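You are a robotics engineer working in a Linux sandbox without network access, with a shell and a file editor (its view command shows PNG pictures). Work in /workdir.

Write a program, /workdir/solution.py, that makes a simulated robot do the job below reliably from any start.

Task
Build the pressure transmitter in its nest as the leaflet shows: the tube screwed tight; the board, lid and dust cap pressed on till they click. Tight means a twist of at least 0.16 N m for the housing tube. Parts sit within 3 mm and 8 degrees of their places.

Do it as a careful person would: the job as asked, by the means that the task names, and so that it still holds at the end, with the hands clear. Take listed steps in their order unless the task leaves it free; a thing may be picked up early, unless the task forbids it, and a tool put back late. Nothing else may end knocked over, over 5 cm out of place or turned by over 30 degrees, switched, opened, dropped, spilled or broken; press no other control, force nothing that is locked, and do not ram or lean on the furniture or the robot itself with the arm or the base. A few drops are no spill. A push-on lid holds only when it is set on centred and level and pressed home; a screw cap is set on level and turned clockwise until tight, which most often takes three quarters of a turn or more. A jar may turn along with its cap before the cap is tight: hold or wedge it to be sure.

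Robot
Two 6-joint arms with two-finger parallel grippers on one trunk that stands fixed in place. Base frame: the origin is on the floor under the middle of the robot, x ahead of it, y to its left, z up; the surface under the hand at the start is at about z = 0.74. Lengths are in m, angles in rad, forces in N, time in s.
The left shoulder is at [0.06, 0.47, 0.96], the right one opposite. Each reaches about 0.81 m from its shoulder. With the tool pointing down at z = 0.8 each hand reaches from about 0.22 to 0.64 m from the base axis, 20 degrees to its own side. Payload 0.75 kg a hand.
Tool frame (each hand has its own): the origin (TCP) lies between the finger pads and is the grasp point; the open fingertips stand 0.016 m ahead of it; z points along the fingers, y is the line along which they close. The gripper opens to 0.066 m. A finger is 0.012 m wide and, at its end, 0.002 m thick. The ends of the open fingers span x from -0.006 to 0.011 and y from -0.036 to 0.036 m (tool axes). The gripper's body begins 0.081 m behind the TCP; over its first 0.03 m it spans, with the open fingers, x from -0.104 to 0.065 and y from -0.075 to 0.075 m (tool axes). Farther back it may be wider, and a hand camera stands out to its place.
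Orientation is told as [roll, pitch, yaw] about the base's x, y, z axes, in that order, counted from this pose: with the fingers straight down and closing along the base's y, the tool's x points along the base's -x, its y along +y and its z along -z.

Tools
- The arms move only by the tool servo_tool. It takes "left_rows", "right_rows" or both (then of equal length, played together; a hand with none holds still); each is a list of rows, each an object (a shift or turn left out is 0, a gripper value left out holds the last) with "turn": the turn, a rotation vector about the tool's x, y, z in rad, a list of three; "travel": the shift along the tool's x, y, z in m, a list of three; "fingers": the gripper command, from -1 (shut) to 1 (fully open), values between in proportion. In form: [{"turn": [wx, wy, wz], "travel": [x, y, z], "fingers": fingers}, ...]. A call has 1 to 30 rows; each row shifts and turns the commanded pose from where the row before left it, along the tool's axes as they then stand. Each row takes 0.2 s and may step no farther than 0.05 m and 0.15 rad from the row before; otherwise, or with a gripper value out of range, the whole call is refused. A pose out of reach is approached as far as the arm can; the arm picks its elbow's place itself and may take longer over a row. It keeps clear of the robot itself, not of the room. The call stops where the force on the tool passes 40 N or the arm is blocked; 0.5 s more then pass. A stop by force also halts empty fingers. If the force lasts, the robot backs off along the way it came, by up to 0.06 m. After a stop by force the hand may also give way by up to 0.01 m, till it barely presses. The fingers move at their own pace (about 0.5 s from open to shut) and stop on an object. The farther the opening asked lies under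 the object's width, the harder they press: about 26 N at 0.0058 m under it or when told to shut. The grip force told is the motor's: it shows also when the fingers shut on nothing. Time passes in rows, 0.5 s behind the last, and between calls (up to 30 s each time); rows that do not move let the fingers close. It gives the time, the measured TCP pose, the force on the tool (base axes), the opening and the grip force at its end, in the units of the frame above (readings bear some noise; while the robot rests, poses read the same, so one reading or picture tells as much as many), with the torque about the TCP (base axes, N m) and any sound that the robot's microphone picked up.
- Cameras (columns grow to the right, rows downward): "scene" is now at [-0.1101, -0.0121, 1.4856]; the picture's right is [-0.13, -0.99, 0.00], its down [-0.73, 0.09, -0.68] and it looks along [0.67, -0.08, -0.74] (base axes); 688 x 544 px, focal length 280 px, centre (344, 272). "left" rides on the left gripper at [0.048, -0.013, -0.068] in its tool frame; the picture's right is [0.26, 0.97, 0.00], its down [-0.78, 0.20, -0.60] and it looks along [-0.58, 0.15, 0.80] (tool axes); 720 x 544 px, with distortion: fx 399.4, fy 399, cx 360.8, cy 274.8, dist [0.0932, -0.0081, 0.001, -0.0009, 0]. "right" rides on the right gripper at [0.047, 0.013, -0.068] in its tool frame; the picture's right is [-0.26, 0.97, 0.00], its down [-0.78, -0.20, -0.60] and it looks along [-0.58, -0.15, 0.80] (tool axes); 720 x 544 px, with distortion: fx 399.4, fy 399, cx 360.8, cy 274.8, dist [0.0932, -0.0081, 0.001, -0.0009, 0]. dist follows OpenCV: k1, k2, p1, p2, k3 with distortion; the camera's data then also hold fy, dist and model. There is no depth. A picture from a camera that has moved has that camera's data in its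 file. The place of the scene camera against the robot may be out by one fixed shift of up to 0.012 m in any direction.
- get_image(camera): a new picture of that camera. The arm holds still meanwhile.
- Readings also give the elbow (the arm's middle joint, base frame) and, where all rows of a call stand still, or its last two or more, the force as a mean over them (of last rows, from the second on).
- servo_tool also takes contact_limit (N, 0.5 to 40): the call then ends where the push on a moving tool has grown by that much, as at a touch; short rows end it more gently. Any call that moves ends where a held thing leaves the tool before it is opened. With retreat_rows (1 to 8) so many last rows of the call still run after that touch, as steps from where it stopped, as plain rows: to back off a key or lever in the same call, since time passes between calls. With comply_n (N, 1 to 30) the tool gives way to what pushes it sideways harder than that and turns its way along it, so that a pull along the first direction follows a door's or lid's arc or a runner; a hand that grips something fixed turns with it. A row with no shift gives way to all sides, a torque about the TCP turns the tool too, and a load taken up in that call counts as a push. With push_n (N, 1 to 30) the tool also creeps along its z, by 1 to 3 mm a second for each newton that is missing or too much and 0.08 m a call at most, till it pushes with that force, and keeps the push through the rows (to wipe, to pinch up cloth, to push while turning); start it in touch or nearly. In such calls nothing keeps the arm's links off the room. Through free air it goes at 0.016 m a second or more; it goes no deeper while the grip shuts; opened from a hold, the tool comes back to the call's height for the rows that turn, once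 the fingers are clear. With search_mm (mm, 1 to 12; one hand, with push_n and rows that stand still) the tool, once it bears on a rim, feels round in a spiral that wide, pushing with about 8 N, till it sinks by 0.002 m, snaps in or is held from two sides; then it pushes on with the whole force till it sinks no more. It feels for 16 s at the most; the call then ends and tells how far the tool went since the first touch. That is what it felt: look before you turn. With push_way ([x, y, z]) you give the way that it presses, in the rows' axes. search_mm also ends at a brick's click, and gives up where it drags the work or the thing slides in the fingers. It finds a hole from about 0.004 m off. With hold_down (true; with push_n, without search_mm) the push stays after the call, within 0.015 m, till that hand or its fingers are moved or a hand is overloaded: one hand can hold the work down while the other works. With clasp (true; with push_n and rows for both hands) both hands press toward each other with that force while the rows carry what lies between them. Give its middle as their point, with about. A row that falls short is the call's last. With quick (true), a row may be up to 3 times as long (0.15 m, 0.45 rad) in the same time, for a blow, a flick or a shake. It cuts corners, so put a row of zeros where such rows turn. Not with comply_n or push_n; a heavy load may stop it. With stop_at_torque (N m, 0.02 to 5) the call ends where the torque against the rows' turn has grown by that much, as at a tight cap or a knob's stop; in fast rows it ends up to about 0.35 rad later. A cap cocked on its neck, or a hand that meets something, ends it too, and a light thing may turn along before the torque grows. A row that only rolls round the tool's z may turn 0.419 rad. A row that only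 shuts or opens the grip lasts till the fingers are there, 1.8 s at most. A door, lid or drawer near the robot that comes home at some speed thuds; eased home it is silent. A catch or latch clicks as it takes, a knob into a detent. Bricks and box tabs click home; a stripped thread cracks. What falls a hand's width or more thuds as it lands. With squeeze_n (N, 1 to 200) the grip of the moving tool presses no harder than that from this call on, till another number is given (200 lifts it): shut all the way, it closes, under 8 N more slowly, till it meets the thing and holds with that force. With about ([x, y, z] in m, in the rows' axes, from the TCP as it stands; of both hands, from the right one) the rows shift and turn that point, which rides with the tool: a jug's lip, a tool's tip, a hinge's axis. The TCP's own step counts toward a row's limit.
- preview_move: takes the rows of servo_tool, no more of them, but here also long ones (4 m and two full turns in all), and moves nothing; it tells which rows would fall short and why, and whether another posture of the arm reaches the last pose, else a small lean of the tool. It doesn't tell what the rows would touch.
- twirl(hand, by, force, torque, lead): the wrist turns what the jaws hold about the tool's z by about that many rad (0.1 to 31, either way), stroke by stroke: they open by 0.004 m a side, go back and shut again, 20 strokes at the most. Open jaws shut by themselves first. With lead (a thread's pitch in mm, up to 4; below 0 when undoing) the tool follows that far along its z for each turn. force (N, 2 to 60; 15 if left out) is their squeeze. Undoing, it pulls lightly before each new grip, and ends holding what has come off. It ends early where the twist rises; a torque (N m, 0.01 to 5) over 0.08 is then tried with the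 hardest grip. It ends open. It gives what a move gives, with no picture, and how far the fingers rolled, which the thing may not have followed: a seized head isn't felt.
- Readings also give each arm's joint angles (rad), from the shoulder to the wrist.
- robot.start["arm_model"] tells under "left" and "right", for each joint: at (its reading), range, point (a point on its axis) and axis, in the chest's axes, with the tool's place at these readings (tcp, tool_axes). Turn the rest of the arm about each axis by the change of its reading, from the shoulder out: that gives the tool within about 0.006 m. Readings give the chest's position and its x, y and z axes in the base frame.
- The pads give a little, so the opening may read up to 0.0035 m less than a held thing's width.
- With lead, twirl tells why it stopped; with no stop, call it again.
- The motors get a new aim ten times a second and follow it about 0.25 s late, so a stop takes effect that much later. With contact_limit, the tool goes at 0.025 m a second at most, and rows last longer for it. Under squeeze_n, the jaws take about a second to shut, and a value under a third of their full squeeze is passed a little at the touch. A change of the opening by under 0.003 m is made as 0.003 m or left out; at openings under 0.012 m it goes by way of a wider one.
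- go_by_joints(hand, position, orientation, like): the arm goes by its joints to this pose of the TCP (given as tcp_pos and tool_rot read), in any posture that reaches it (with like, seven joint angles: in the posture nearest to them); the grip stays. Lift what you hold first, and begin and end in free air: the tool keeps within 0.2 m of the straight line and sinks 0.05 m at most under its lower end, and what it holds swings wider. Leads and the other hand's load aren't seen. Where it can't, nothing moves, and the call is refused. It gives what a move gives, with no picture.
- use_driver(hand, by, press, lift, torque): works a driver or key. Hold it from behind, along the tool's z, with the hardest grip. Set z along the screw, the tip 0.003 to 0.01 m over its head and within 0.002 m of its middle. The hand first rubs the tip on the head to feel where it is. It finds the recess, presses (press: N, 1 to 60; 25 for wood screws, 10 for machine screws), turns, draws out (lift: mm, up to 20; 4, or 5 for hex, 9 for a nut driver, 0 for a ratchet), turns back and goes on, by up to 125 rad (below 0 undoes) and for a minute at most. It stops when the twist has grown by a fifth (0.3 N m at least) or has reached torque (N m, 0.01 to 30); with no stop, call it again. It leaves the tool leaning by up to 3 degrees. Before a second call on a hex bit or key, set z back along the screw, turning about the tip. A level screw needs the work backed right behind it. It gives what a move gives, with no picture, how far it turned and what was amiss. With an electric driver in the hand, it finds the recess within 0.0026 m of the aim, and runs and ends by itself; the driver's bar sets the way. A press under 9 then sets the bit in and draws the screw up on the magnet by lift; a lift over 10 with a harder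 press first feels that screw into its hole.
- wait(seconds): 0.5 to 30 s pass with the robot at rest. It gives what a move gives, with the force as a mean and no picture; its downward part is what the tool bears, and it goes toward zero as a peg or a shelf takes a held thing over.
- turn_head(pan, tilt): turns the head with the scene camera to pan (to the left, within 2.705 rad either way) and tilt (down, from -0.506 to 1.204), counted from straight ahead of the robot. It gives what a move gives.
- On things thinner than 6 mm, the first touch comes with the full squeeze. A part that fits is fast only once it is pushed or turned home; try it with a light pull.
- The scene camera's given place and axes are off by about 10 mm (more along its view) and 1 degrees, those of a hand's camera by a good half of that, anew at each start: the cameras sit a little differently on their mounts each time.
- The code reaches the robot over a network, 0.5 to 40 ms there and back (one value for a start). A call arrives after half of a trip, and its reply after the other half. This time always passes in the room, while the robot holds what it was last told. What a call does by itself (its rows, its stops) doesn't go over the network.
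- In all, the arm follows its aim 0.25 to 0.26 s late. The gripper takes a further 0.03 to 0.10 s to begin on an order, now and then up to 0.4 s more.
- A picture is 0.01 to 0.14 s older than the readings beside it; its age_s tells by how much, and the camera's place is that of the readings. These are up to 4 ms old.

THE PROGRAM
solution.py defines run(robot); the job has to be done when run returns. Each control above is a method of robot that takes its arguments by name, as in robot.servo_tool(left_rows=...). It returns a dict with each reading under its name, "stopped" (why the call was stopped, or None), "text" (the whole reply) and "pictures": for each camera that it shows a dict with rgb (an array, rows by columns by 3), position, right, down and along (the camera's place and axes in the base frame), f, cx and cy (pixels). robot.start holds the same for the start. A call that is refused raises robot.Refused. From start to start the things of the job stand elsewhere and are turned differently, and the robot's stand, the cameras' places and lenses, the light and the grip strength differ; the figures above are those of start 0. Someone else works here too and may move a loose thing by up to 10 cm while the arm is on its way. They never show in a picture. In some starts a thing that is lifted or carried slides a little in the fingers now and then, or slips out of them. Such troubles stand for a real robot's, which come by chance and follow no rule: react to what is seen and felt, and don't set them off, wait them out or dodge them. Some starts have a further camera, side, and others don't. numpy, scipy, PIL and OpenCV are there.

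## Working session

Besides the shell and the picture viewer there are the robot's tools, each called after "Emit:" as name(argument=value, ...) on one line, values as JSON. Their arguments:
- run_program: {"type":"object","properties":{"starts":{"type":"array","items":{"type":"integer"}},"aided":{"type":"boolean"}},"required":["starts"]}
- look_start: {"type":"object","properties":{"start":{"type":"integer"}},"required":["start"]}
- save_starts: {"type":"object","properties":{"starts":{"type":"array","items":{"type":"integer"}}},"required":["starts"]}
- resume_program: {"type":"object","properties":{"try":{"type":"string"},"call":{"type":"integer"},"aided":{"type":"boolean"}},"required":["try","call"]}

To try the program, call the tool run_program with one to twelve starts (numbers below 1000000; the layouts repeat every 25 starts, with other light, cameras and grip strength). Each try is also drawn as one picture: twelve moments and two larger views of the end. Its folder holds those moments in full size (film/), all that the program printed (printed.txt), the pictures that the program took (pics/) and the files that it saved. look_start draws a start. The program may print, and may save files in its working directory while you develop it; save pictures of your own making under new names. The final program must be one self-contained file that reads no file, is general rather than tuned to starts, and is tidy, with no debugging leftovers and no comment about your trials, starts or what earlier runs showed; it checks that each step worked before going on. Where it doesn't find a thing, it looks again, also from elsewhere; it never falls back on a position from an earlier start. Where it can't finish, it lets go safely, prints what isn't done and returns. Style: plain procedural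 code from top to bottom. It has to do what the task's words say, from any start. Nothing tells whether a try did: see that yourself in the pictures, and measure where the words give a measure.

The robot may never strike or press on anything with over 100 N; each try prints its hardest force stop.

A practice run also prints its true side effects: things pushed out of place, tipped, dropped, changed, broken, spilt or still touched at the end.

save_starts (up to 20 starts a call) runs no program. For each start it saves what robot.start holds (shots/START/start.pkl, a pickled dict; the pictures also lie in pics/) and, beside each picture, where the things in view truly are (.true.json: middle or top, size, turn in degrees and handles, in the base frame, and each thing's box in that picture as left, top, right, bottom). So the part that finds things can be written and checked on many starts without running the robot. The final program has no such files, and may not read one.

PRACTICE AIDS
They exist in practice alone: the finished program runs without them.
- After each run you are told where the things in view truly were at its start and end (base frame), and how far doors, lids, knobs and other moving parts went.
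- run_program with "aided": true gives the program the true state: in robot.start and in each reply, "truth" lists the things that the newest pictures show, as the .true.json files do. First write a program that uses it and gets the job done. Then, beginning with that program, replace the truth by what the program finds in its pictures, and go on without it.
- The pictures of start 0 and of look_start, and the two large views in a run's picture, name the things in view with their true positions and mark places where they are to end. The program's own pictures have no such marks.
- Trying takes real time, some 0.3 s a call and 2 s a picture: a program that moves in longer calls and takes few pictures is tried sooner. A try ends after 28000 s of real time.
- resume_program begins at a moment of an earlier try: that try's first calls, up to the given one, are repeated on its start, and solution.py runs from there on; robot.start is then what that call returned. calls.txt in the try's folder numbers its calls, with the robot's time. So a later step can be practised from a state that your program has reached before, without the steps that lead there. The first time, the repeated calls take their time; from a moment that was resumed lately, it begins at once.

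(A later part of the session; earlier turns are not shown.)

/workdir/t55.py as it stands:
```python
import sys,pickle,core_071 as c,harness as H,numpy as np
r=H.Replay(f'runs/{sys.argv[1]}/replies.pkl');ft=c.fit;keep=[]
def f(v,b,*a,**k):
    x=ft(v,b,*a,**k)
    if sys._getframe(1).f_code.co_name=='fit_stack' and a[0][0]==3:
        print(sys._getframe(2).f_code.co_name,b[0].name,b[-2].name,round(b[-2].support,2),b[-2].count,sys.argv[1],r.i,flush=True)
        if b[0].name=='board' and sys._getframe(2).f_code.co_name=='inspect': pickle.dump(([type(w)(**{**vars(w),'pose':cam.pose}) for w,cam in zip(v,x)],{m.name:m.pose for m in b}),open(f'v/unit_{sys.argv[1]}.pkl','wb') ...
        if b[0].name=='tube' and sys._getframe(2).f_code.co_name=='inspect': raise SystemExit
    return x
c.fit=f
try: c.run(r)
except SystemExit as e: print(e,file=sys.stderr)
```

```bash
cd /workdir && ls && cat build.py && wc -l src/*.py && ps aux | grep python | head
```

```text
__pycache__
build.py
bundle.pkl
bundle.py
ck.py
collect.py
core.py
core_071.py
crop.py
crop2.py
dev.py
dims.py
drop.py
ed.py
errm.py
exp.py
exp2.py
expt.py
fallback_056.py
fallback_071.py
fing.py
fing2.py
fing3.py
full.py
grab.py
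harness.py
jm.py
kin.py
lagdata.py
lagplot.py
mont.py
nests.json
nests.py
ov.py
pic.py
pics
plot.py
pp.py
prof.py
rp.py
runs
shapes.py
shots
solution.py
src
start0
stiff.py
summ.py
t1.py
t10.py
t11.py
t12.py
t13.py
t14.py
t15.py
t16.py
t17.py
t18.py
t19.py
t2.py
t20.py
t21.py
t22.py
t23.py
t24.py
t25.py
t26.py
t27.py
t28.py
t29.py
t3.py
t30.py
t31.py
t32.py
t33.py
t34.py
t35.py
t36.py
t37.py
t38.py
t39.py
t4.py
t40.py
t41.py
t42.py
t43.py
t44.py
t45.py
t46.py
t47.py
t48.py
t49.py
t5.py
t50.py
t51.py
t52.py
t53.py
t54.py
t55.py
t56.py
t57.py
t58.py
t6.py
t7.py
t8.py
t9.py
tab.py
tru.py
txt.py
v
vis.py
import glob,sys
s=''.join(open(f).read() for f in sorted(glob.glob('/workdir/src/*.py')))
open('/workdir/core.py','w').write(s.rstrip()+'\n')
import symtable,builtins,ast
top=symtable.symtable(s,'core','exec');known={x.get_name() for x in top.get_symbols() if x.is_assigned() or x.is_imported() or x.is_namespace()}|set(dir(builtins));used=set()
def walk(t):
    for x in t.get_symbols():
        if x.is_global() and x.is_referenced():
            used.add(x.get_name())
            if x.get_name() not in known: print('UNDEFINED',t.get_name(),x.get_name())
    for k in t.get_children(): walk(k)
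walk(top)
for n in known-set(dir(builtins))-used-{'run'}: print('unused',n)
tree=ast.parse(s);fs={f.name:f.args for f in tree.body if isinstance(f,ast.FunctionDef)}
for x in ast.walk(tree):
    if isinstance(x,ast.Call) and isinstance(x.func,ast.Name) and x.func.id in fs and not any(isinstance(a,ast.Starred) for a in x.args):
        a=fs[x.func.id];n=len(x.args)+len(x.keywords)
        if n<len(a.args)-len(a.defaults) or (len(x.args)>len(a.args) and not a.vararg): print('ARGS',x.func.id,x.lineno)
for i,l in enumerate(s.split('\n')):
    if len(l)>120: print('long',i+1,len(l))
   95 src/10_head.py
   79 src/20_shapes.py
  253 src/30_arm.py
  129 src/35_room.py
  238 src/40_vision.py
  161 src/45_colour.py
  141 src/50_calib.py
  182 src/60_find.py
  220 src/70_plan.py
  163 src/80_handle.py
  167 src/82_insert.py
   75 src/85_screw.py
  137 src/90_run.py
 2040 total
agent     6473  0.0  0.0   3528  2372 ?        S    00:56   0:00 xargs -P1 -n1 python3 t55.py
agent     6834  0.0  0.0   4320  2656 ?        S    01:16   0:00 grep python
```

```bash
cd /workdir && cat src/82_insert.py src/90_run.py
```

```text
# ---------------------------------------------------------------- building the stack

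def watch(worker, point):
    """Brings the other hand's camera to where it sees a point past the working hand."""
    hand, tool = OTHER[worker], tool_pose(worker)
    fingers = finger_poses(tool, opening(worker))
    points = point + block((-1, 1), (-1, 1), (-1, 0.3)) * 8 * MM
    across = np.arctan2(tool[1, 0], tool[0, 0]) - bearing(hand, point)

    def sees(pose):
        eye = (pose @ state.mount[hand])[:3, 3]
        screens = [("finger", finger) for finger in fingers] + things_but("nest", *state.built)
        return np.any([hidden(name, place, eye, points) for name, place in screens], 0).mean() < 0.2

    swivel = np.clip(wrap(across, np.pi) / DEG, -15, 15)
    return (go_to_see(hand, point, 0.08, 32, swivel, floor=0.03, sees=sees)
            or go_to_see(hand, point, 0.08, 32, swivel, floor=0.03))


def fit_stack(views, body):
    """Fits a part together with the nest and the parts in it, which tie the cameras to each other."""
    shown = [name for name in state.built if name != body.name]
    stack = [unknown(name, state.things[name], (0.25, 0.25, 0.2, 0.01, 0.01, 1)) for name in shown]
    stack.append(unknown("nest", state.things["nest"], FIXED))
    around = things_but("nest", body.name, *shown)
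    cameras = fit(views, stack, (6, 4, 3), around + [(body.name, body.pose)], (0.8, 0.25))
    views = [SimpleNamespace(**{**vars(view), "pose": camera.pose}) for view, camera in zip(views, cameras)]
    body = sought(views, body, things_but(body.name))
    fit(views, [body] + stack, (3, 2, 2), around, (0.4, 0.12))
    for member in stack[:-1]:
        state.things[member.name] = member.pose
    return body


def upside_down(views, pose):
    foot, top = (sum(round_tube(view, end, COLLAR).line for view in views) for end in (pose, pose @ END_FOR_END))
    return top > 2 * foot + 0.04


def gauge(hand):
    """Measures the held part against the stack with both cameras, and notes how it sits in the fingers."""
    name, in_tool = state.held[hand]
    views = [look(hand), look(OTHER[hand])]
    tool = views[0].tool
    axes = tool @ shift(*apply(in_tool, [0, 0, PARTS[name].height]))
    for spread in ((1.5, 0.5, 2, 1, 4, 1), (4, 1, 5, 3, 10, 3)):
        body = fit_stack(views, unknown(name, tool @ in_tool, spread, axes))
        if body.support > 0.45:
            if name == "tube" and upside_down(views, body.pose):
                raise Lost
            state.held[hand] = name, inverse(tool) @ body.pose
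            return True
    return False


def aim_of(hand, lift, aside):
    """The pose that the held part is to have this far above and beside its seat."""
    name = state.held[hand][0]
    return nearest_turn(name, seat_of(name) @ shift(*aside, lift), held_pose(hand))


def line_up(hand, aside):
    """Holds the part just clear of the stack and corrects by the cameras. Tells whether it hangs over its seat."""
    name, seen = state.held[hand][0], gauge(hand)
    for _ in range(4):
        in_tool = state.held[hand][1]
        settle(hand, aim_of(hand, PARTS[name].entry + 3 * MM, aside) @ inverse(in_tool), in_tool[:3, 3])
        check_hold(hand)
        seen = gauge(hand) or seen
        miss = change_of(inverse(aim_of(hand, 0, aside)) @ held_pose(hand))
        if np.linalg.norm(miss[:2]) < 0.8 * MM and np.linalg.norm(miss[3:]) < 1.5 * DEG:
            break
    return seen and np.linalg.norm(miss[:2]) < 3 * MM and np.linalg.norm(miss[3:]) < 6 * DEG


def press(hand, strongest):
    """Pushes down harder and harder till something clicks or the fingers slide. Bare fingertips steer against drift.

    Each push is taken back within its call, so that the soft arm does not plunge after fingers that slip.
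    """
    clicks, start, joints = state.clicks, tool_pose(hand), read_joints(hand)
    rates = jacobian(hand, joints, apply(start, PINCH))
    aim = aim_for(hand, joints, np.array([0, 1, 0, 0, 0, 0]))
    for push in range(4, strongest + 1, 2):
        miss = miss_of(hand, start, PINCH)
        if state.clicks > clicks or miss[2] > 4 * MM or np.linalg.norm(miss[:2]) > 5 * MM:
            break
        if hand not in state.held:
            aim = aim + 0.5 * np.linalg.solve(rates, miss * [1, 1, 0, 1, 1, 1])
        if not play(hand, [aim + give(hand, joints, -push * UP)] * 3 + [aim], 0.045):
            break


def press_with_tips(name):
    """Presses a part home with the lower corner of the shut fingertips, the thin board with their middle."""
    top = apply(state.things[name], [0, 0, SHAPES[name].corners[:, 2].max()])
    ways = [(hand, slanted(bearing(hand, top), slant * DEG, top) @ shift(*-lower_corner(slant * (name != "board"))))
            for hand in HANDS for slant in range(0, 50, 4)]
    hand, tool = min(ways, key=lambda way: strain(*way))
    park(OTHER[hand])
    set_fingers(hand, 0)
    if travel(hand, shift(z=0.015) @ tool) and settle(hand, shift(z=3 * MM) @ tool):
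        for depth in (-1, 1, 3):
            inch(hand, shift(z=-depth * MM) @ tool, PINCH, learn=False)
        press(hand, 26)
        bear(hand, 1)
    glide(hand, raised(hand, tool_pose(hand), 0.03), 0.008)


def insert(hand, goal):
    """Carries the held part over its seat, lines it up, lowers it and presses it if it has to click.

    Where it is held up on the way, it is lifted and tried again a little to one side.
    """
    name, clicks = state.held[hand][0], state.clicks
    wanted = PARTS[name]
    carry(hand, shift(z=wanted.entry + 0.014) @ goal)
    if not watch(hand, goal[:3, 3] + min(0.06, wanted.entry + 5 * MM) * UP):
        raise Lost
    for aside in 1.3 * MM * np.array([(0, 0), (0, 0), (-1, 0), (1, 0), (0, -1), (0, 1), (-1, -1), (1, 1), (0, 0)]):
        if not line_up(hand, aside):
            break
        left = lower(hand, aim_of(hand, wanted.stop, aside), wanted.near if wanted.clicks else 1.5 * MM)
        if left > wanted.near and gauge(hand):
            left = (held_pose(hand) - aim_of(hand, wanted.stop, aside))[2, 3]
        if left < wanted.near or state.clicks > clicks:
            if wanted.clicks and state.clicks == clicks:
                press(hand, round(0.8 * min(wanted.squeeze, 30)))
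            if name != "gasket":
                bear(hand, 1)
            return let_go(hand)
        glide(hand, shift(z=wanted.entry + 6 * MM - left - wanted.stop) @ tool_pose(hand), 0.006)
    raise Lost


def inspect(name, rough):
    """Looks for a part on the stack with both cameras, and notes its pose if it is there."""
    state.things[name] = rough
    point = middle_of(name) - 0.015 * UP
    for hand in sorted(HANDS, key=lambda hand: np.linalg.norm(tool_pose(hand)[:3, 3] - point)):
        go_to_see(hand, point, 0.09, 30, floor=0.03)
    views = [look(hand) for hand in HANDS]
    for spread in ((1, 1, 2, 2, 2, 2), (4, 4, 5, 8, 8, 8)):
        body = fit_stack(views, unknown(name, rough, spread))
        if body.support > 0.45 and body.count > 40:
            state.things[name] = body.pose
            return True
    return False


def seated(name, lift=0.0):
    """Whether a part is on its seat, or this far above it."""
    pose = state.things[name]
    miss = change_of(inverse(nearest_turn(name, shift(z=lift) @ seat_of(name), pose)) @ pose)
    slack = 1.8 if name == "gasket" else 1
    return (np.linalg.norm(miss[:2]) < 2.3 * MM * slack and abs(miss[2]) < 1.6 * MM * slack
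            and np.linalg.norm(miss[3:5]) < 4 * DEG * slack ** 2 and abs(miss[5]) < 4.5 * DEG)


def note_built(name):
    """Counts a part to the stack, upright and at the height of its seat."""
    pose = spin(yaw_of(state.things[name]))
    pose[:3, 3] = *middle_of(name)[:2], seat_of(name)[2, 3]
    state.things[name] = pose
    state.built.append(name)
    state.failures = {hand: [] for hand in HANDS}

# ---------------------------------------------------------------- the job

# The seconds after which no further move is begun.
PATIENCE = 5000


def begin(robot):
    """Clears the scene camera's view, finds the nest and calibrates both arms on it."""
    vars(state).update(
        robot=robot, reply=robot.start, clicks=0, on_holder=set(ON_HOLDER), things={}, built=[], relays=[],
        held={}, gripped={}, aim={}, adrift=set(), seat={}, sightings=[], scene_shift=np.zeros(3),
        steps=list(LEAFLET), failures={hand: [] for hand in HANDS},
        errors={hand: np.zeros(18) for hand in HANDS}, lag_change={hand: np.zeros((2, 6)) for hand in HANDS},
        mount={hand: inverse(read_pose(robot.start, hand)) @ view_of(robot.start["pictures"][hand]).pose
               for hand in HANDS})
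    for hand in HANDS:
        state.aim[hand] = read_joints(hand)
        swing(hand, parking(hand))
    view, rough = spot_nest()
    state.things["nest"] = rough @ spin(np.pi * (np.sin(yaw_of(rough)) > 0))
    map_furniture(view)
    for hand in HANDS:
        calibrate(hand)
    refine_calibration()
    state.sightings.clear()
    state.scene_shift = (state.things["nest"] - rough)[:3, 3] * [1, 1, 0]
    map_furniture(survey())


def locate(name, last, wish):
    """Finds a part that is not in the fingers: on the stack, on the holder, where it was last, or anywhere else."""
    if np.linalg.norm((last - seat_of(name))[:2, 3]) < 0.04:
        seat = nearest_turn(name, shift(z=PARTS[name].stop * (name == "tube")) @ seat_of(name), last)
        if inspect(name, seat):
            return
    state.things.pop(name, None)
    if name in ON_HOLDER:
        state.on_holder.add(name)
        for viewpoint in VIEWPOINTS:
            if resight(examine("holder", state.things["holder"], viewpoint) or find("holder"), name):
                return
        state.on_holder.discard(name)
        del state.things[name]
    if not examine(name, resting(name, RESTS[name][0], 0, middle_of(name, last)), wish):
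        find(name, last)


def empty(hand):
    """Sets down what a hand still holds, on a free place of the mat or in its slot, and opens the hand."""
    if holds(hand):
        name, in_tool = state.held[hand]
        if name == "board":
            rests = np.array([state.things["holder"] @ ON_HOLDER[name] @ spin(angle) for angle in (0, np.pi)])
        else:
            rests = np.concatenate([free_rests(name, lean) for lean in RESTS[name][:2]])
        grip = np.array([(inverse(in_tool), opening(hand), 0)], GRIP)
        costs = np.minimum(grip_costs(hand, name, rests, grip)[:, 0], 99)
        costs += 0.01 * np.minimum(strain(hand, rests @ inverse(in_tool)), 99)
        park(OTHER[hand])
        for rest in rests[np.argsort(costs)[:3]]:
            with contextlib.suppress(Lost):
                check_hold(hand)
                return set_down(hand, rest)
    let_go(hand)


def fasten(name, clicks):
    """Finishes a part that is on the stack. Tells whether it is home."""
    if name == "tube":
        return fasten_tube()
    if PARTS[name].clicks and (seated(name) or seated(name, 2.5 * MM)):
        for _ in range(2):
            if state.clicks == clicks:
                press_with_tips(name)
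                inspect(name, state.things[name])
        return state.clicks > clicks
    return seated(name)


def check_stack(wish):
    """Looks at the stack from the top down while no tube holds it. Parts that have left it are to be mounted again.

    A board that has clicked stays in its carrier, so the two count as one part.
    """
    if state.built[-1:] == ["board"]:
        del state.things["carrier"]
        state.things["loaded carrier"] = state.things.pop("board") @ shift(z=-PARTS["board"].rise)
        for names in (state.steps, state.built):
            names[names.index("carrier"):names.index("board") + 1] = ["loaded carrier"]
    while state.built and "tube" not in state.built:
        name = state.built.pop()
        locate(name, state.things[name], wish)
        if seated(name):
            return note_built(name)


def mount(name, wish):
    """Makes one move toward mounting a part, and looks at what came of it."""
    check_bench()
    move, clicks, lost = plan(name), state.clicks, False
    if np.isinf(move.cost):
        if not roll_clear(name):
            raise Stuck(f"no grip was found on the {name}")
        return locate(name, state.things[name], wish)
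    try:
        pick(move)
        (set_down if move.relay else insert)(move.hand, move.goal)
    except Lost:
        lost = move.hand in state.held
        tool = (move.goal if lost else move.start) @ move.grip["tool"]
        state.failures[move.hand].append(solve_joints(move.hand, tool) - state.errors[move.hand][:6])
        empty(move.hand)
    locate(move.name, state.things[move.name], wish)
    if move.name == name and fasten(name, clicks):
        note_built(name)
    elif lost and np.linalg.norm((state.things[move.name] - seat_of(name))[:2, 3]) > 0.03:
        check_stack(wish)


def missing():
    return [name for name in state.steps if name not in state.built]


def run(robot):
    try:
        begin(robot)
        take_stock()
        for wish in VIEWPOINTS * 12:
            if missing() and state.reply["clock"] < PATIENCE:
                mount(missing()[0], wish)
    except (Stuck, robot.Refused) as reason:
        print(f"Stopped: {reason}.")
        for hand in list(state.held):
            empty(hand)
    park(*HANDS)
    print(f"Not done: {', '.join(missing())}." if missing() else "The transmitter is built.")
```

```bash
cd /workdir && pkill -f 'xargs -P1' ; pkill -f t55.py; cat src/10_head.py src/80_handle.py src/85_screw.py
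```

```text
"""Builds the pressure transmitter in its nest.

The arms are first calibrated on the nest, which is screwed to the bench. Each part is then found, gripped,
measured in the fingers by both hand cameras, set on the stack and checked there. Poses are 4x4 matrices in the
base frame, in metres; shapes are given in millimetres.
"""
import contextlib
import functools
import itertools
from types import SimpleNamespace

import cv2
import numpy as np
from scipy.optimize import least_squares
from scipy.spatial import ConvexHull
from scipy.spatial.transform import Rotation

MM = 0.001
DEG = np.pi / 180
BENCH = 0.74
PLATE_FRONT, PLATE_HEIGHT = 0.174, 0.1
HANDS = ("left", "right")
OTHER = {"left": "right", "right": "left"}
SIDE = {"left": 1, "right": -1}
UP = np.array([0.0, 0.0, 1.0])

state = SimpleNamespace()


class Stuck(Exception):
    """The job cannot go on."""


class Lost(Exception):
    """The part in work is not where it was thought to be, or cannot be brought where it should go."""


# ---------------------------------------------------------------- poses

def turn(vector):
    return cv2.Rodrigues(np.array(vector, float))[0]


def frame(axes=np.eye(3), place=(0, 0, 0)):
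    pose = np.eye(4)
    pose[:3, :3], pose[:3, 3] = axes, place
    return pose


def inverse(pose):
    return frame(pose[:3, :3].T, -pose[:3, :3].T @ pose[:3, 3])


def apply(pose, points):
    return np.asarray(points) @ pose[:3, :3].T + pose[:3, 3]


def shift(x=0.0, y=0.0, z=0.0):
    return frame(place=(x, y, z))


def spin(angle):
    return frame(turn([0, 0, angle]))


def nudge(change):
    """The pose of a shift and a rotation vector."""
    return frame(turn(change[3:6]), change[:3])


def change_of(pose):
    return np.r_[pose[:3, 3], Rotation.from_matrix(pose[:3, :3]).as_rotvec()]


def blend(start, end, share):
    rotation = change_of(inverse(start) @ end)[3:]
    return frame(start[:3, :3] @ turn(rotation * share), start[:3, 3] + share * (end[:3, 3] - start[:3, 3]))


def yaw_of(pose):
    return np.arctan2(pose[1, 0], pose[0, 0])


def wrap(angle, period=2 * np.pi):
    return (angle + period / 2) % period - period / 2


def lean_of(pose):
    return np.arccos(np.clip(pose[2, 2], -1, 1))


def about(point, pose):
    """A motion that is made about a point instead of the origin."""
    return shift(*point) @ pose @ shift(*-point)


# ---------------------------------------------------------------- picking up and setting down

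def nearest_turn(name, goal, pose):
    """The goal, turned about its axis as near to a pose as the part's symmetry allows."""
    turned = change_of(inverse(goal) @ pose)[5]
    return goal @ spin(turned - (wrap(turned, PERIOD[name] * DEG) if name in PERIOD else 0))


def top_of(name):
    return apply(state.things[name], SHAPES[name].corners)[:, 2].max()


def resight(view, name):
    """Measures a resting part again from close by. Tells whether it is still there."""
    if name in state.on_holder:
        holder = sought([view], unknown("holder", state.things["holder"], (3, 3, 2, 0.4, 0.4, 2)), things_but("holder"))
        if holder.support < 0.5:
            return False
        state.things["holder"] = holder.pose
        for rider in state.on_holder:
            state.things[rider] = holder.pose @ ON_HOLDER[rider]
        body = unknown(name, state.things[name], (0.7, 0.7, 0.3, 1, 1, 1.5))
        fit([view], [body], (4, 3, 2, 2), things_but(name))
    else:
        pose = state.things[name]
        if on_bench(name):
            pose = shift(z=BENCH - apply(pose, SHAPES[name].corners)[:, 2].min()) @ pose
        pose = aligned(view, name, pose, (0,), 16, things_but(name))[1]
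        body = sought([view], at_rest(name, pose, 2, 3), things_but(name))
    if body.support < 0.35 or body.count < 30:
        return False
    state.things[name] = body.pose
    return True


def holds(hand):
    return hand in state.held and abs(opening(hand) - state.gripped[hand]) < max(2.5 * MM, 0.25 * state.gripped[hand])


def check_hold(hand):
    if not holds(hand):
        raise Lost


def held_pose(hand):
    return tool_pose(hand) @ state.held[hand][1]


def pick(move):
    """Measures a part from above and from close by, takes it with the move's grip and lifts it."""
    def around():
        return skewed(name, state.things[name], move.skew) @ move.grip["tool"]

    def above():
        return shift(z=top_of(name) + 12 * MM - apply(around(), PINCH)[2]) @ around()

    def clear(tool, width):
        return reachable(hand, tool) and headroom(heights, tool, hand_points(width), 5 * MM) > 4 * MM

    hand, name, width = move.hand, move.name, move.grip["width"]
    heights, wide, ready = height_map((name,)), min(OPEN, width + 0.036), OPEN if move.skew else width + GAP
    wide = wide if clear(above(), wide) else ready
    start = next((tool for tool in (above() @ shift(z=-0.035), shift(z=0.02) @ above()) if clear(tool, wide)), above())
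    park(OTHER[hand])
    set_fingers(hand, wide)
    if not (travel(hand, start) and resight(look(hand), name)
            and glide(hand, above(), 0.01) and resight(look(hand), name)):
        raise Lost
    set_fingers(hand, ready)
    if not (settle(hand, above()) and glide(hand, shift(z=2 * MM) @ around(), 0.008)
            and settle(hand, around(), within=0.5 * MM)):
        raise Lost
    set_fingers(hand, 0, PARTS[name].squeeze)
    if not -4.5 * MM < opening(hand) - width < 2 * MM:
        raise Lost
    tool = tool_pose(hand)
    in_tool = inverse(tool) @ skewed(name, state.things.pop(name), move.skew)
    in_tool[1, 3] -= apply(in_tool, [0, 0, PARTS[name].height])[1]
    state.held[hand], state.gripped[hand] = (name, in_tool), opening(hand)
    state.on_holder.discard(name)
    glide(hand, shift(z=0.03) @ tool, 0.006)
    check_hold(hand)


def carry(hand, pose):
    if not travel(hand, pose @ inverse(state.held[hand][1])):
        raise Lost
    check_hold(hand)


def lower(hand, goal, near):
    """Lowers the held part along the upright through a goal pose, and returns the height that is left.

    It ends at the goal, at a click, where the part slides off to the side, or where it is held up: near the goal
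    at once, higher up only after a light push.
    """
    name, in_tool = state.held[hand]
    foot, tool = in_tool[:3, 3], goal @ inverse(in_tool)
    left = lowest = -miss_of(hand, tool, foot)[2]
    clicks, stalls, known = state.clicks, 0, state.lag_change[hand]
    while left > -1.5 * MM * (PARTS[name].stop == 0) + 0.4 * MM and state.clicks == clicks:
        if stalls >= (3 if left < near else 5):
            break
        if not inch(hand, shift(z=left - 2 * MM) @ tool, foot, (0, 0, 2, 3, 4)[stalls], stalls == 0):
            break
        miss = miss_of(hand, tool, foot)
        left = -miss[2]
        if stalls > 1 and np.linalg.norm(miss[:2]) > 3.5 * MM:
            break
        if left < lowest - 0.5 * MM:
            lowest, stalls, known = left, 0, state.lag_change[hand]
        else:
            stalls += 1
            if stalls == 2:
                state.lag_change[hand] = known
    check_hold(hand)
    return left


def let_go(hand):
    """Opens the fingers and draws them up, clear of what they held."""
    name, lift = None, 0.04
    if hand in state.held:
        name = state.held[hand][0]
        state.things[name] = held_pose(hand)
        lift = max(top_of(name) + 15 * MM - apply(tool_pose(hand), PINCH)[2], 0.02)
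        del state.held[hand]
    set_fingers(hand, min(OPEN, opening(hand) + GAP))
    glide(hand, raised(hand, tool_pose(hand), lift), 0.008)


def set_down(hand, goal):
    carry(hand, shift(z=0.03) @ goal)
    glide(hand, shift(z=8 * MM) @ goal @ inverse(state.held[hand][1]), 0.008)
    lower(hand, shift(z=-3 * MM) @ goal, 9 * MM)
    bear(hand, 0.5)
    state.relays.append(state.held[hand][0])
    let_go(hand)


def roll_clear(name):
    """Rolls a lying part toward the side with more room, with a fingertip on its back. Tells whether there is a way."""
    def appeal(way):
        return min(height_at(room_around(name), top + 0.025 * way), 0.03) - 0.002 * way[0] * np.sign(top[0] - 0.4)

    top, across = np.r_[middle_of(name)[:2], top_of(name) - 4 * MM], np.cross(state.things[name][:3, 2], UP)
    hand, way = nearer_hand(top), max((across, -across), key=appeal)
    for behind in MM * np.array([8, 3, -2]) if leaning(state.things[name]) else ():
        starts = np.array([slanted(heading * DEG, slant * DEG, top - behind * way) @ shift(*-lower_corner(slant))
                           for heading in range(0, 360, 15) for slant in range(-60, 61, 6)])
        strokes = np.array([shift(z=0.02) @ starts, starts, shift(*0.045 * way) @ starts])
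        free = (headroom(height_map((name,)), strokes, hand_points(0), 4 * MM) > 0) & off_plate(strokes, 4 * MM)
        costs = np.where(free, strain(hand, strokes), np.inf).sum(0)
        if np.isfinite(costs.min()):
            above, start, end = strokes[:, costs.argmin()]
            park(OTHER[hand])
            set_fingers(hand, 0)
            if travel(hand, above) and settle(hand, above, within=MM) and glide(hand, start, 0.004):
                glide(hand, end, 0.003)
            glide(hand, raised(hand, tool_pose(hand), 0.03), 0.008)
            return True
    return False

# ---------------------------------------------------------------- screwing

TIGHT = 0.3


def plan_strokes():
    """The hand and the tool poses of one clockwise stroke about the tube's axis."""
    top, best = apply(seat_of("tube"), [0, 0, 0.066]), (np.inf, None, None)
    heights = height_map(("tube", *state.built))
    for hand, half, slant in itertools.product(HANDS, (70, 60, 45, 30), range(0, 50, 4)):
        poses = np.array([slanted(bearing(hand, top) + angle * DEG, slant * DEG, top) @ shift(*-PINCH)
                          for angle in range(half, -half - 1, -5)])
        cost = strain(hand, poses).mean() + 40 / half
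        if cost < best[0] and headroom(heights, poses, hand_points(0.052), 10 * MM).min() > 5 * MM:
            best = cost, hand, poses
    if best[1] is None:
        raise Stuck("neither hand can turn the tube")
    return best[1:]


def twist(hand):
    """The clockwise torque with which the wrist turns the fingers."""
    return np.dot(state.reply[hand + "_torque"], -tool_pose(hand)[:3, 2])


def is_tight(hand):
    """Twists harder and harder at a standstill and tells whether the tube bears enough of that."""
    for torque in (0.45, 0.45, 0.55, 0.65, 0.75):
        before = tool_pose(hand)
        bear(hand, 4, torque)
        if twist(hand) > TIGHT and abs(change_of(tool_pose(hand) @ inverse(before))[5]) < 2 * DEG:
            return True
    return False


def screw_tube():
    """Turns the tube stroke by stroke, bearing down on it, till it is tight."""
    hand, poses = plan_strokes()
    goals = [motor_joints(hand, pose) for pose in poses]
    aims = [aim_for(hand, goal, goal - last) + give(hand, goal, -3 * UP) for last, goal in zip(goals, goals[1:])]
    park(OTHER[hand])
    set_fingers(hand, 0.052)
    if not (travel(hand, raised(hand, poses[0], 0.035)) and glide(hand, poses[0], 0.008)):
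        raise Stuck("there is no free way to the tube")
    tight = False
    for _ in range(int(6 * 72 / len(aims))):
        swing(hand, poses[0])
        settle(hand, poses[0], within=1.5 * MM, tries=5)
        set_fingers(hand, 0)
        if abs(opening(hand) - PARTS["tube"].width) > 4 * MM:
            break
        tight = not play(hand, aims + aims[-1:], stop_at_torque=0.25) and is_tight(hand)
        if tight:
            bear(hand, 2)
            break
        set_fingers(hand, 0.052)
        turned = np.abs(np.array(goals) - read_joints(hand)).sum(1).argmin()
        follow(hand, goals[turned::-3] + goals[:1])
    let_go(hand)
    return tight


def fasten_tube():
    """Screws on a tube that stands on its thread. Tells whether it is tight and down on its seat."""
    stop = PARTS["tube"].stop
    for _ in range(2):
        if not any(seated("tube", lift) for lift in (0, stop / 2, stop)):
            return False
        tight = screw_tube()
        if inspect("tube", seat_of("tube")) and tight and seated("tube"):
            return True
    if not seated("tube", stop):
        raise Stuck("the tube has taken its thread but does not come tight on its seat")
    return False
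```

```bash
cd /workdir && cat src/60_find.py; cat harness.py full.py expt.py
```

```text
# ---------------------------------------------------------------- finding the loose things

LOOSE = ("holder", "carrier", "cap", "lid", "cell", "tube", "port")
ON_HOLDER = {"gasket": shift(10 * MM, 0, 30 * MM), "board": shift(45 * MM, 0, 22.2 * MM)}
# The distance, slant and swivel from which a hand looks at a thing.
VIEWPOINTS = ((0.09, 0, 0), (0.09, -10, 40), (0.09, 10, -40))
COLLAR, TUBE_LENGTH = 11.7 * MM, 80 * MM
END_FOR_END = frame(turn([np.pi, 0, 0]), TUBE_LENGTH * UP)


def things_but(*names):
    return [(name, pose) for name, pose in state.things.items() if name not in names]


def on_bench(name):
    return apply(state.things[name], SHAPES[name].corners)[:, 2].min() < BENCH + 5 * MM


def in_furniture(name, pose):
    return height_at(state.furniture, middle_of(name, pose)) > 0


def at_rest(name, pose, slide, swivel):
    """The unknown pose of a resting thing. It may slide and swivel, and roll about its axis if it leans."""
    axes = frame(turn([0, 0, np.arctan2(pose[1, 2], pose[0, 2])]), middle_of(name, pose))
    rolls, turns = leaning(pose) and name in PERIOD, leaning(pose) or name in PERIOD
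    return unknown(name, pose, (slide, slide, 1, swivel if rolls else 0.6, 0.6, swivel if turns else 0.01), axes)


def round_tube(view, pose, height):
    """How clearly a line runs round the tube at a height, and how much the colour differs across it.

    Where that place is hidden, the values tell for nothing.
    """
    angles, eye = np.arange(0, 360, 4) * DEG, view.pose[:3, 3]
    outward = np.c_[np.cos(angles), np.sin(angles), 0 * angles]
    ring = apply(pose, 20.4 * MM * outward + height * UP)
    seen = ((outward @ pose[:3, :3].T) * (eye - ring)).sum(1) > 0.3 * np.linalg.norm(eye - ring, axis=1)
    for name, place in [("finger", finger) for finger in view.fingers] + things_but("tube"):
        seen &= ~hidden(name, place, eye, ring, 3 * MM)
    seen &= in_picture(view, pixels_of(view, ring))
    if seen.sum() < 8:
        return SimpleNamespace(line=0.007, step=0.11)
    pixels = pixels_of(view, ring[seen, None] + np.arange(-4, 4.1, 0.4)[:, None] * MM * pose[:3, 2])
    colours = np.log(cv2.remap(view.image, pixels.astype(np.float32), None, cv2.INTER_LINEAR) + 10)
    light = colours.mean(2)
    return SimpleNamespace(line=np.abs(light[:, 3:-3] - (light[:, :-6] + light[:, 6:]) / 2).mean(0).max(),
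                           step=np.abs(colours[:, :3].mean(1) - colours[:, -3:].mean(1)).mean())


def collar_shows(view, pose):
    """Whether the tube's collar is at the foot of this pose: a line with steel on both sides, and none at the top."""
    collar, plain, end = (round_tube(view, pose, height) for height in (COLLAR, TUBE_LENGTH - COLLAR, TUBE_LENGTH))
    return collar.line > 2 * plain.line and collar.step < end.step


def is_real(view, body):
    """Whether enough of a fitted body shows. The tube mirrors the mat, so less is asked of its outline."""
    if body.count < 25 or in_furniture(body.name, body.pose):
        return False
    return body.support > 0.42 and collar_shows(view, body.pose) if body.name == "tube" else body.support > 0.55


def recognise(view, name, place, reach=0.045):
    """The fitted body of a thing that rests near a place, or None.

    Streaks of light on a lying tube look like its sides, so it is also tried to both sides of where it seems to be.
    Its plain end looks like the collar's edge, so it is also tried the other way round.
    """
    spotted = spot(view, name, place, np.array([reach, reach]), (1 + (name == "holder")) * MM, RESTS[name])
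    guesses, bodies, others, best = [], [], things_but(name), spotted[0][0]
    for score, pose in [pair for pair in spotted if pair[0] > max(0.1, best - 0.45)]:
        rolls = (-20, 0, 20) if name == "port" and lean_of(pose) > 2 else (0,)
        guesses += [(score, *aligned(view, name, pose @ spin(roll * DEG), (0,), 32, others)) for roll in rolls]
    for score, _, pose in sorted(guesses, key=lambda guess: -guess[1] - 0.1 * guess[0])[:12]:
        turns = (-8, -4, 0, 4, 8) if name in PERIOD or leaning(pose) else (0,)
        pose = aligned(view, name, pose, turns, 12, others)[1]
        lying_tube = name == "tube" and leaning(pose)
        for aside in range(-18, 19, 3) if lying_tube and score > best - 0.1 else (0,):
            start = shift(*np.cross(pose[:3, 2], UP) * aside * MM) @ pose
            for _ in range(1 + lying_tube):
                body = at_rest(name, start, 6, 8)
                fit([view], [body], (5, 4, 3, 2, 2) if lying_tube else (5, 5, 4, 3, 3, 2, 2, 2, 2), others)
                if is_real(view, body):
                    bodies.append((body.support + 0.2 * score + 0.12 * np.log(body.count), body))
                    break
                start = body.pose @ shift(z=COLLAR) @ END_FOR_END
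    return max(bodies, key=lambda pair: pair[0], default=(0, None))[1]


def in_sight(hand, name, pose):
    """A test of tool poses: whether the camera would see a thing past the others."""
    points = apply(pose, SHAPES[name].corners[::5])

    def sees(tool):
        eye, others = (tool @ state.mount[hand])[:3, 3], things_but(name, *ON_HOLDER) + [("plate", shift(z=BENCH))]
        return np.any([hidden(other, place, eye, points) for other, place in others], 0).mean() < 0.15
    return sees


def nearer_hand(point):
    return min(HANDS, key=lambda hand: np.linalg.norm(point - SHOULDER[hand]) + 9 * (hand in state.held))


def examine(name, rough, wish=VIEWPOINTS[0]):
    """Looks closely at the place where a thing seems to be. If it is there, notes its pose and returns the view."""
    point = middle_of(name, rough)
    hand = nearer_hand(point)
    park(OTHER[hand])
    if not (go_to_see(hand, point, *wish, floor=CLUTTER, sees=in_sight(hand, name, rough))
            or go_to_see(hand, point, *wish, floor=CLUTTER)):
        return None
    view = look(hand)
    riders = [n for n in ON_HOLDER if name == "holder" and n in state.on_holder]
    for rider in riders:
        state.things.pop(rider, None)
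    body = recognise(view, name, point)
    if body:
        state.things[name] = body.pose
    for rider in riders if name in state.things else ():
        state.things[rider] = state.things[name] @ ON_HOLDER[rider]
    return body and view


def candidates(view, name):
    """The places at which the scene camera may be seeing a thing, the likeliest first."""
    found = []
    for score, pose in spot_in_scene(view, name, RESTS[name]):
        if score > 0.2 and all(np.linalg.norm(middle_of(name, pose) - middle_of(name, p)) > 0.04 for p in found):
            found.append(pose)
    return found[:3]


def scan(name, point, wish):
    """Looks over the patch round a point with a hand's camera, and examines what seems to be the thing."""
    hand = nearer_hand(point)
    park(OTHER[hand])
    if not go_to_see(hand, point, 0.2, -10, wish[2], floor=CLUTTER):
        return None
    for score, pose in spot(look(hand), name, point, np.array([0.14, 0.14]), 2 * MM, RESTS[name], 2):
        if score > 0.25 and not in_furniture(name, pose):
            return examine(name, pose, wish)
    return None


def find(name, last=None):
    """Searches for a thing: where the scene camera points, round its last place, then over the bench patch by patch."""
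    last = state.things.pop(name, last)
    park(*HANDS)
    places = candidates(survey(), name)
    for wish in VIEWPOINTS:
        for pose in places:
            if view := examine(name, pose, wish):
                return view
        if last is not None and (view := scan(name, middle_of(name, last) * [1, 1, 0] + BENCH * UP, wish)):
            return view
    for wish, x, y in itertools.product(VIEWPOINTS, (0.29, 0.55), (0.0, 0.2, -0.2, 0.4, -0.4, 0.6, -0.6)):
        if view := scan(name, np.array([x, y, BENCH]), wish):
            return view
    raise Stuck(f"the {name} was not found")


def take_stock():
    view = survey()
    for name in LOOSE:
        for pose in candidates(view, name)[:1]:
            state.things[name] = pose
    for name in sorted(LOOSE, key=lambda n: (n != "holder", -middle_of(n)[1] if n in state.things else 9)):
        if name not in state.things or not examine(name, state.things[name]):
            find(name)


def check_bench():
    """Makes sure by the scene camera that the loose things are still where they were, and follows any that is not."""
    park(*HANDS)
    view = survey()
    for name in ["holder"] + [name for name in missing() if name not in ON_HOLDER]:
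        lean = min(RESTS[name], key=lambda rest: abs(rest * DEG - lean_of(state.things[name])))
        score = spot(view, name, middle_of(name), np.array([0.018, 0.018]), 3 * MM, [lean])[0][0]
        if score < 0.3 and on_bench(name) and not examine(name, state.things[name]):
            find(name)
"""Development harness: logs replies for replay, draws fits, keeps checkpoints."""
import pickle, cv2, numpy as np, sys, time, os, zlib
np.set_printoptions(precision=2,suppress=True,linewidth=220)
class Logged:
    def __init__(s,robot,n=0):
        s.robot=robot;s.start=robot.start;s.Refused=robot.Refused;s.n=n;s.f=open('replies.pkl','wb');s.truth={}
        s.keep('start',{},robot.start)
    def keep(s,name,kw,r):
        if isinstance(r,dict) and 'pictures' in r and name not in('get_image','start'): r={k:v for k,v in r.items() if k!='pictures'}
        pickle.dump((name,kw,r,),s.f);s.f.flush()
        if isinstance(r,dict):
            t=r.get('truth') or []
            for x in (t['things'] if isinstance(t,dict) else t): s.truth[x['name']]=x
    def __getattr__(s,name):
        def call(**kw):
            s.n+=1
            try: r=getattr(s.robot,name)(**kw)
            except s.Refused as e:
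                s.keep(name,kw,str(e));print('REFUSED',name,e);raise
            s.keep(name,kw,r)
            if isinstance(r,dict) and 'heard:' in r.get('text',''): log(s.n,'HEARD',r['text'].partition('heard:')[2].split('\n')[0])
            return r
        return call
def load(path):
    out=[];f=open(path,'rb')
    while True:
        try: out.append(pickle.load(f))
        except EOFError: return out
class Replay:
    class Refused(Exception): pass
        s.log=load(path);s.start=s.log[0][2];s.i=0
    def __getattr__(s,name):
        def call(**kw):
            s.i+=1
            if s.i>=len(s.log): raise SystemExit('end of log')
            n,k,r=s.log[s.i]
            if n!=name: raise SystemExit(f'replay differs at {s.i}: {n} vs {name}')
            if isinstance(r,str): raise s.Refused(r)
            return r
        return call
def overlay(c,view,bodies,pose=None,screens=(),size=None,scale=1):
    from types import SimpleNamespace
    v=SimpleNamespace(**vars(view));v.pose=view.pose if pose is None else pose
    im=v.rgb[...,::-1].copy();x0=y0=0
    if size:
        m=c.pixels_of(v,c.middle_of(*bodies[0]));x0=int(np.clip(m[0]-size/2,0,im.shape[1]-size));y0=int(np.clip(m[1]-size/2,0,im.shape[0]-size));im=im[y0:y0+size,x0:x0+size]
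    im=cv2.resize(im,None,fx=scale,fy=scale,interpolation=cv2.INTER_CUBIC)
    for i,(n,p) in enumerate(bodies):
        pts,ways=c.outline(v,n,p,[b for j,b in enumerate(bodies) if j!=i]+list(screens),4)
        if not len(pts): continue
        px,ac=c.edge_pixels(v,pts,ways);off,cl=c.snap(v,px,ac,2)
        for q,o,k in zip(px,off,cl):
            q=((q-[x0,y0]+.5)*scale-.5).round().astype(int);cv2.circle(im,(int(q[0]),int(q[1])),1 if scale>1 else 0,(0,255,255) if k>.1 and abs(o)<1 else (255,0,255),-1)
    return im[::-1,::-1].copy()
def instrument(c):
    fit=c.fit;os.makedirs('fits',exist_ok=True)
    def drawn(views,bodies,*a,**k):
        cams=fit(views,bodies,*a,**k);drawn.n+=1
        if getattr(c.state,'quiet',False) or sys._getframe(1).f_code.co_name=='sought' or (sys._getframe(1).f_code.co_name=='fit_stack' and a[0][0]==6) or sys._getframe(1).f_code.co_name=='place_camera': return cams
        ims=[overlay(c,v,[(b.name,b.pose) for b in bodies],cam.pose,k.get('screens',()),320,2) for v,cam in zip(views,cams)]
        im=np.hstack(ims);cv2.putText(im,' '.join(f'{b.name} {b.support:.2f}/{b.count}' for b in bodies),(5,20),0,.6,(0,255,255),2)
        cv2.imwrite(f'fits/{c.state.robot.n:04d}_{drawn.n:03d}_{bodies[0].name}.jpg',im);return cams
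    drawn.n=0;c.fit=drawn
    sought=c.sought
    def shown(views,body,screens):
        b=sought(views,body,screens);drawn.n+=1
        if sys._getframe(1).f_code.co_name!='fit_stack':
            im=np.hstack([overlay(c,v,[(b.name,b.pose)],None,screens,320,2) for v in views]);cv2.putText(im,f'{b.name} {b.support:.2f}/{b.count}',(5,20),0,.6,(0,255,255),2)
            cv2.imwrite(f'fits/{c.state.robot.n:04d}_{drawn.n:03d}_{b.name}.jpg',im)
        return b
    c.sought=shown
def checkpoint(c,tag):
    d={k:v for k,v in vars(c.state).items() if k!='robot'};d['sightings']=[type(v)(**{k:x for k,x in vars(v).items() if k in('hand','joints','seen_from','white')}) for v in d['sightings']];d['reply']={k:v for k,v in d['reply'].items() if k!='pictures'}
    pickle.dump((c.state.robot.n,d),open(f'ck_{tag}.pkl','wb'));log(f'== checkpoint {tag} after call {c.state.robot.n}')
def restore(c,robot,path):
    n,d=pickle.load(open(path,'rb'));c.state.steps=list(c.LEAFLET);c.state.relays=[];c.state.adrift=set();c.state.failures={h:[] for h in c.HANDS};vars(c.state).update(d);c.state.robot=Logged(robot,n)
NAMES={'pressure port':'port','sealing gasket':'gasket','measuring cell':'cell','board carrier':'carrier','circuit board':'board','housing tube':'tube','connector lid':'lid','dust cap':'cap','parts holder':'holder','transmitter leaflet':'leaflet'}
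LOG=None
def log(*a):
    global LOG
    if LOG is None: LOG=open('log.txt','w')
    print(*a,file=LOG,flush=True)
def compare(c,truth,out=print):
    for t in truth.values():
        n=NAMES.get(t['name'])
        if n in c.state.things:
            p=c.state.things[n];lean=np.degrees(c.lean_of(p));yaw=np.degrees(c.yaw_of(p) if lean<45 else np.arctan2(p[1,2],p[0,2]))
            per=360 if lean>45 else c.PERIOD.get(n,1e-9)
            out(f"{n:8s}",np.array(t['centre']),(c.middle_of(n)-t['centre'])*1000,'lean %.1f/%s'%(lean,t['tilt']),'dyaw %.1f'%c.wrap(yaw-t['yaw'],per))

def rel(c,nm,pose):
    return (c.change_of(c.inverse(c.nearest_turn(nm,c.seat_of(nm),pose))@pose)*1000).round(1)
def truth_of(c,nm):
    for k,t in c.state.robot.truth.items():
        if NAMES.get(k)==nm: return f"TRUE {(np.array(t['centre'])*1000).round().astype(int)} yaw {t['yaw']} tilt {t['tilt']}"
    return ''
def trace(c,*names):
    for n in names:
        def wrap(f,n):
            def g(*a,**k):
                st=c.state;h=a[0] if a and isinstance(a[0],str) and a[0] in c.HANDS else a[0].hand if n=='pick' else None;x='';n0=st.robot.n
                try: r=f(*a,**k)
                except (c.Lost,c.Stuck) as e:
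                    log(st.robot.n,n,h or '','RAISED',repr(e),f'w{c.opening(h)*1000:.1f}' if h else '');raise
                if n=='settle': x=f"{st.robot.n-n0} calls {(c.miss_of(a[0],a[1],a[2] if len(a)>2 else c.PINCH)*1000).round(1)}"
                if n=='inch': x=f"{(c.miss_of(a[0],a[1],a[2])*1000).round(1)} z{c.apply(c.tool_pose(h),a[2])[2]*1000:.1f} push {a[3] if len(a)>3 else 0:.0f} F{st.reply[h+'_wrist_force']} w{c.opening(h)*1000:.1f}"
                if n=='bear': x=f"{a[1:]} z{c.apply(c.tool_pose(h),c.PINCH)*1000} F{st.reply[h+'_wrist_force']} twist {c.twist(h):.2f} w{c.opening(h)*1000:.1f}"
                if n=='lower': x=f"{st.robot.n-n0} calls left {r*1000:.1f}";
                if n=='gauge':
                    nm=st.held[h][0];x=f"rel {rel(c,nm,c.held_pose(h))} intool {c.apply(st.held[h][1],[0,0,c.PARTS[nm].height])*1000} axis {(st.held[h][1][:3,2]*1000).round()} sup {st.support:.2f}"
                if n=='fit_stack': st.support=r.support;return r
                if n=='inspect': x=f"{a[0]} rel {rel(c,a[0],st.things[a[0]])} sup {st.support:.2f} {truth_of(c,a[0])}"
                if n=='set_fingers':
                    if a[1]>0: return r
                    x=f"-> {c.opening(h)*1000:.1f} {st.reply[h+'_gripper_force']}N"
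                if n in('resight','examine','find'):
                    nm=a[1] if n=='resight' else a[0];x=f"{nm} {bool(r)} "+(f"{c.middle_of(nm)*1000} lean {np.degrees(c.lean_of(st.things[nm])):.0f} " if nm in st.things else '')+truth_of(c,nm)
                if n=='plan' and np.isinf(r.cost): x=f"{a[0]} NO GRIP"
                elif n=='plan': x=f"{r.name} cost {r.cost:.2f} {r.hand} relay {r.relay} q {c.solve_joints(r.hand,st.things[r.name]@r.grip['tool'])} {c.solve_joints(r.hand,r.goal@r.grip['tool'])} w{r.grip['width']*1000:.0f} skew {r.skew:.2f}"
                if n in('travel','glide','play') and r: return r
                if n=='play': x=(st.reply['stopped'] or st.reply['text'][-300:])[:300].replace('\n',' ')
                if n in('fasten','note_built'): x=a[0]
                log(st.robot.n,n,h or '',r if isinstance(r,(bool,np.bool_)) and n!='resight' else '',x)
                if n=='note_built': checkpoint(c,a[0])
                if n=='take_stock': compare(c,st.robot.truth,log);checkpoint(c,'stock')
                return r
            return g
        setattr(c,n,wrap(getattr(c,n),n))
ALL='inch settle bear lower gauge fit_stack inspect set_fingers resight examine find plan travel glide play watch pick line_up insert set_down empty press_with_tips is_tight screw_tube fasten note_built take_stock roll_clear'.split()
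def tv(c,r,name):
    r.get_image(camera='scene')
    for k,t in r.truth.items():
        if NAMES.get(k) in name: log('TRUTH',k,t['centre'],t['yaw'],t['tilt'],t.get('foot_top_z'))
import sys; sys.path.insert(0,'/workdir')
import core as c, harness as H, traceback, time, shutil
def run(robot):
    shutil.copy('/workdir/core.py','core_used.py')
    r=H.Logged(robot);c.state.robot=r;t=time.time()
    H.instrument(c);H.trace(c,*H.ALL)
    try: c.run(r)
    except Exception: H.log(traceback.format_exc());traceback.print_exc()
    H.log('END',c.state.built,r.n,'calls',round(time.time()-t),'s; clock',c.state.reply['clock'])
import sys; sys.path.insert(0,'/workdir')
import core as c, harness as H, numpy as np, pickle, traceback
from core import *
MODE='@MODE@'
def run(robot):
    H.restore(c,robot,'/workdir/runs/057_start98/ck_board.pkl');state.reply=robot.start;H.instrument(c);H.trace(c,*H.ALL,'scan')
    ud=c.upside_down
    def shown(views,pose):
        H.log('upside',[[round(float(round_tube(v,e,COLLAR).line),3) for v in views] for e in (pose,pose@END_FOR_END)]);return ud(views,pose)
    c.upside_down=shown
    try:
        if MODE=='flip': state.things['tube']=state.things['tube']@END_FOR_END
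        else:
            m=plan_move('tube',state.things['tube'],free_rests('tube',int(MODE)),0.03);H.log('cost',m.cost)
            c.pick(m);c.set_down(m.hand,m.goal);park(*HANDS);H.tv(c,state.robot,['tube']);state.relays.clear()
            c.locate('tube',m.start,VIEWPOINTS[0])
        for wish in VIEWPOINTS*3:
            if missing() and missing()[0]=='tube': c.mount(missing()[0],wish)
    except Exception: H.log(traceback.format_exc())
    H.log('END',state.built)
```

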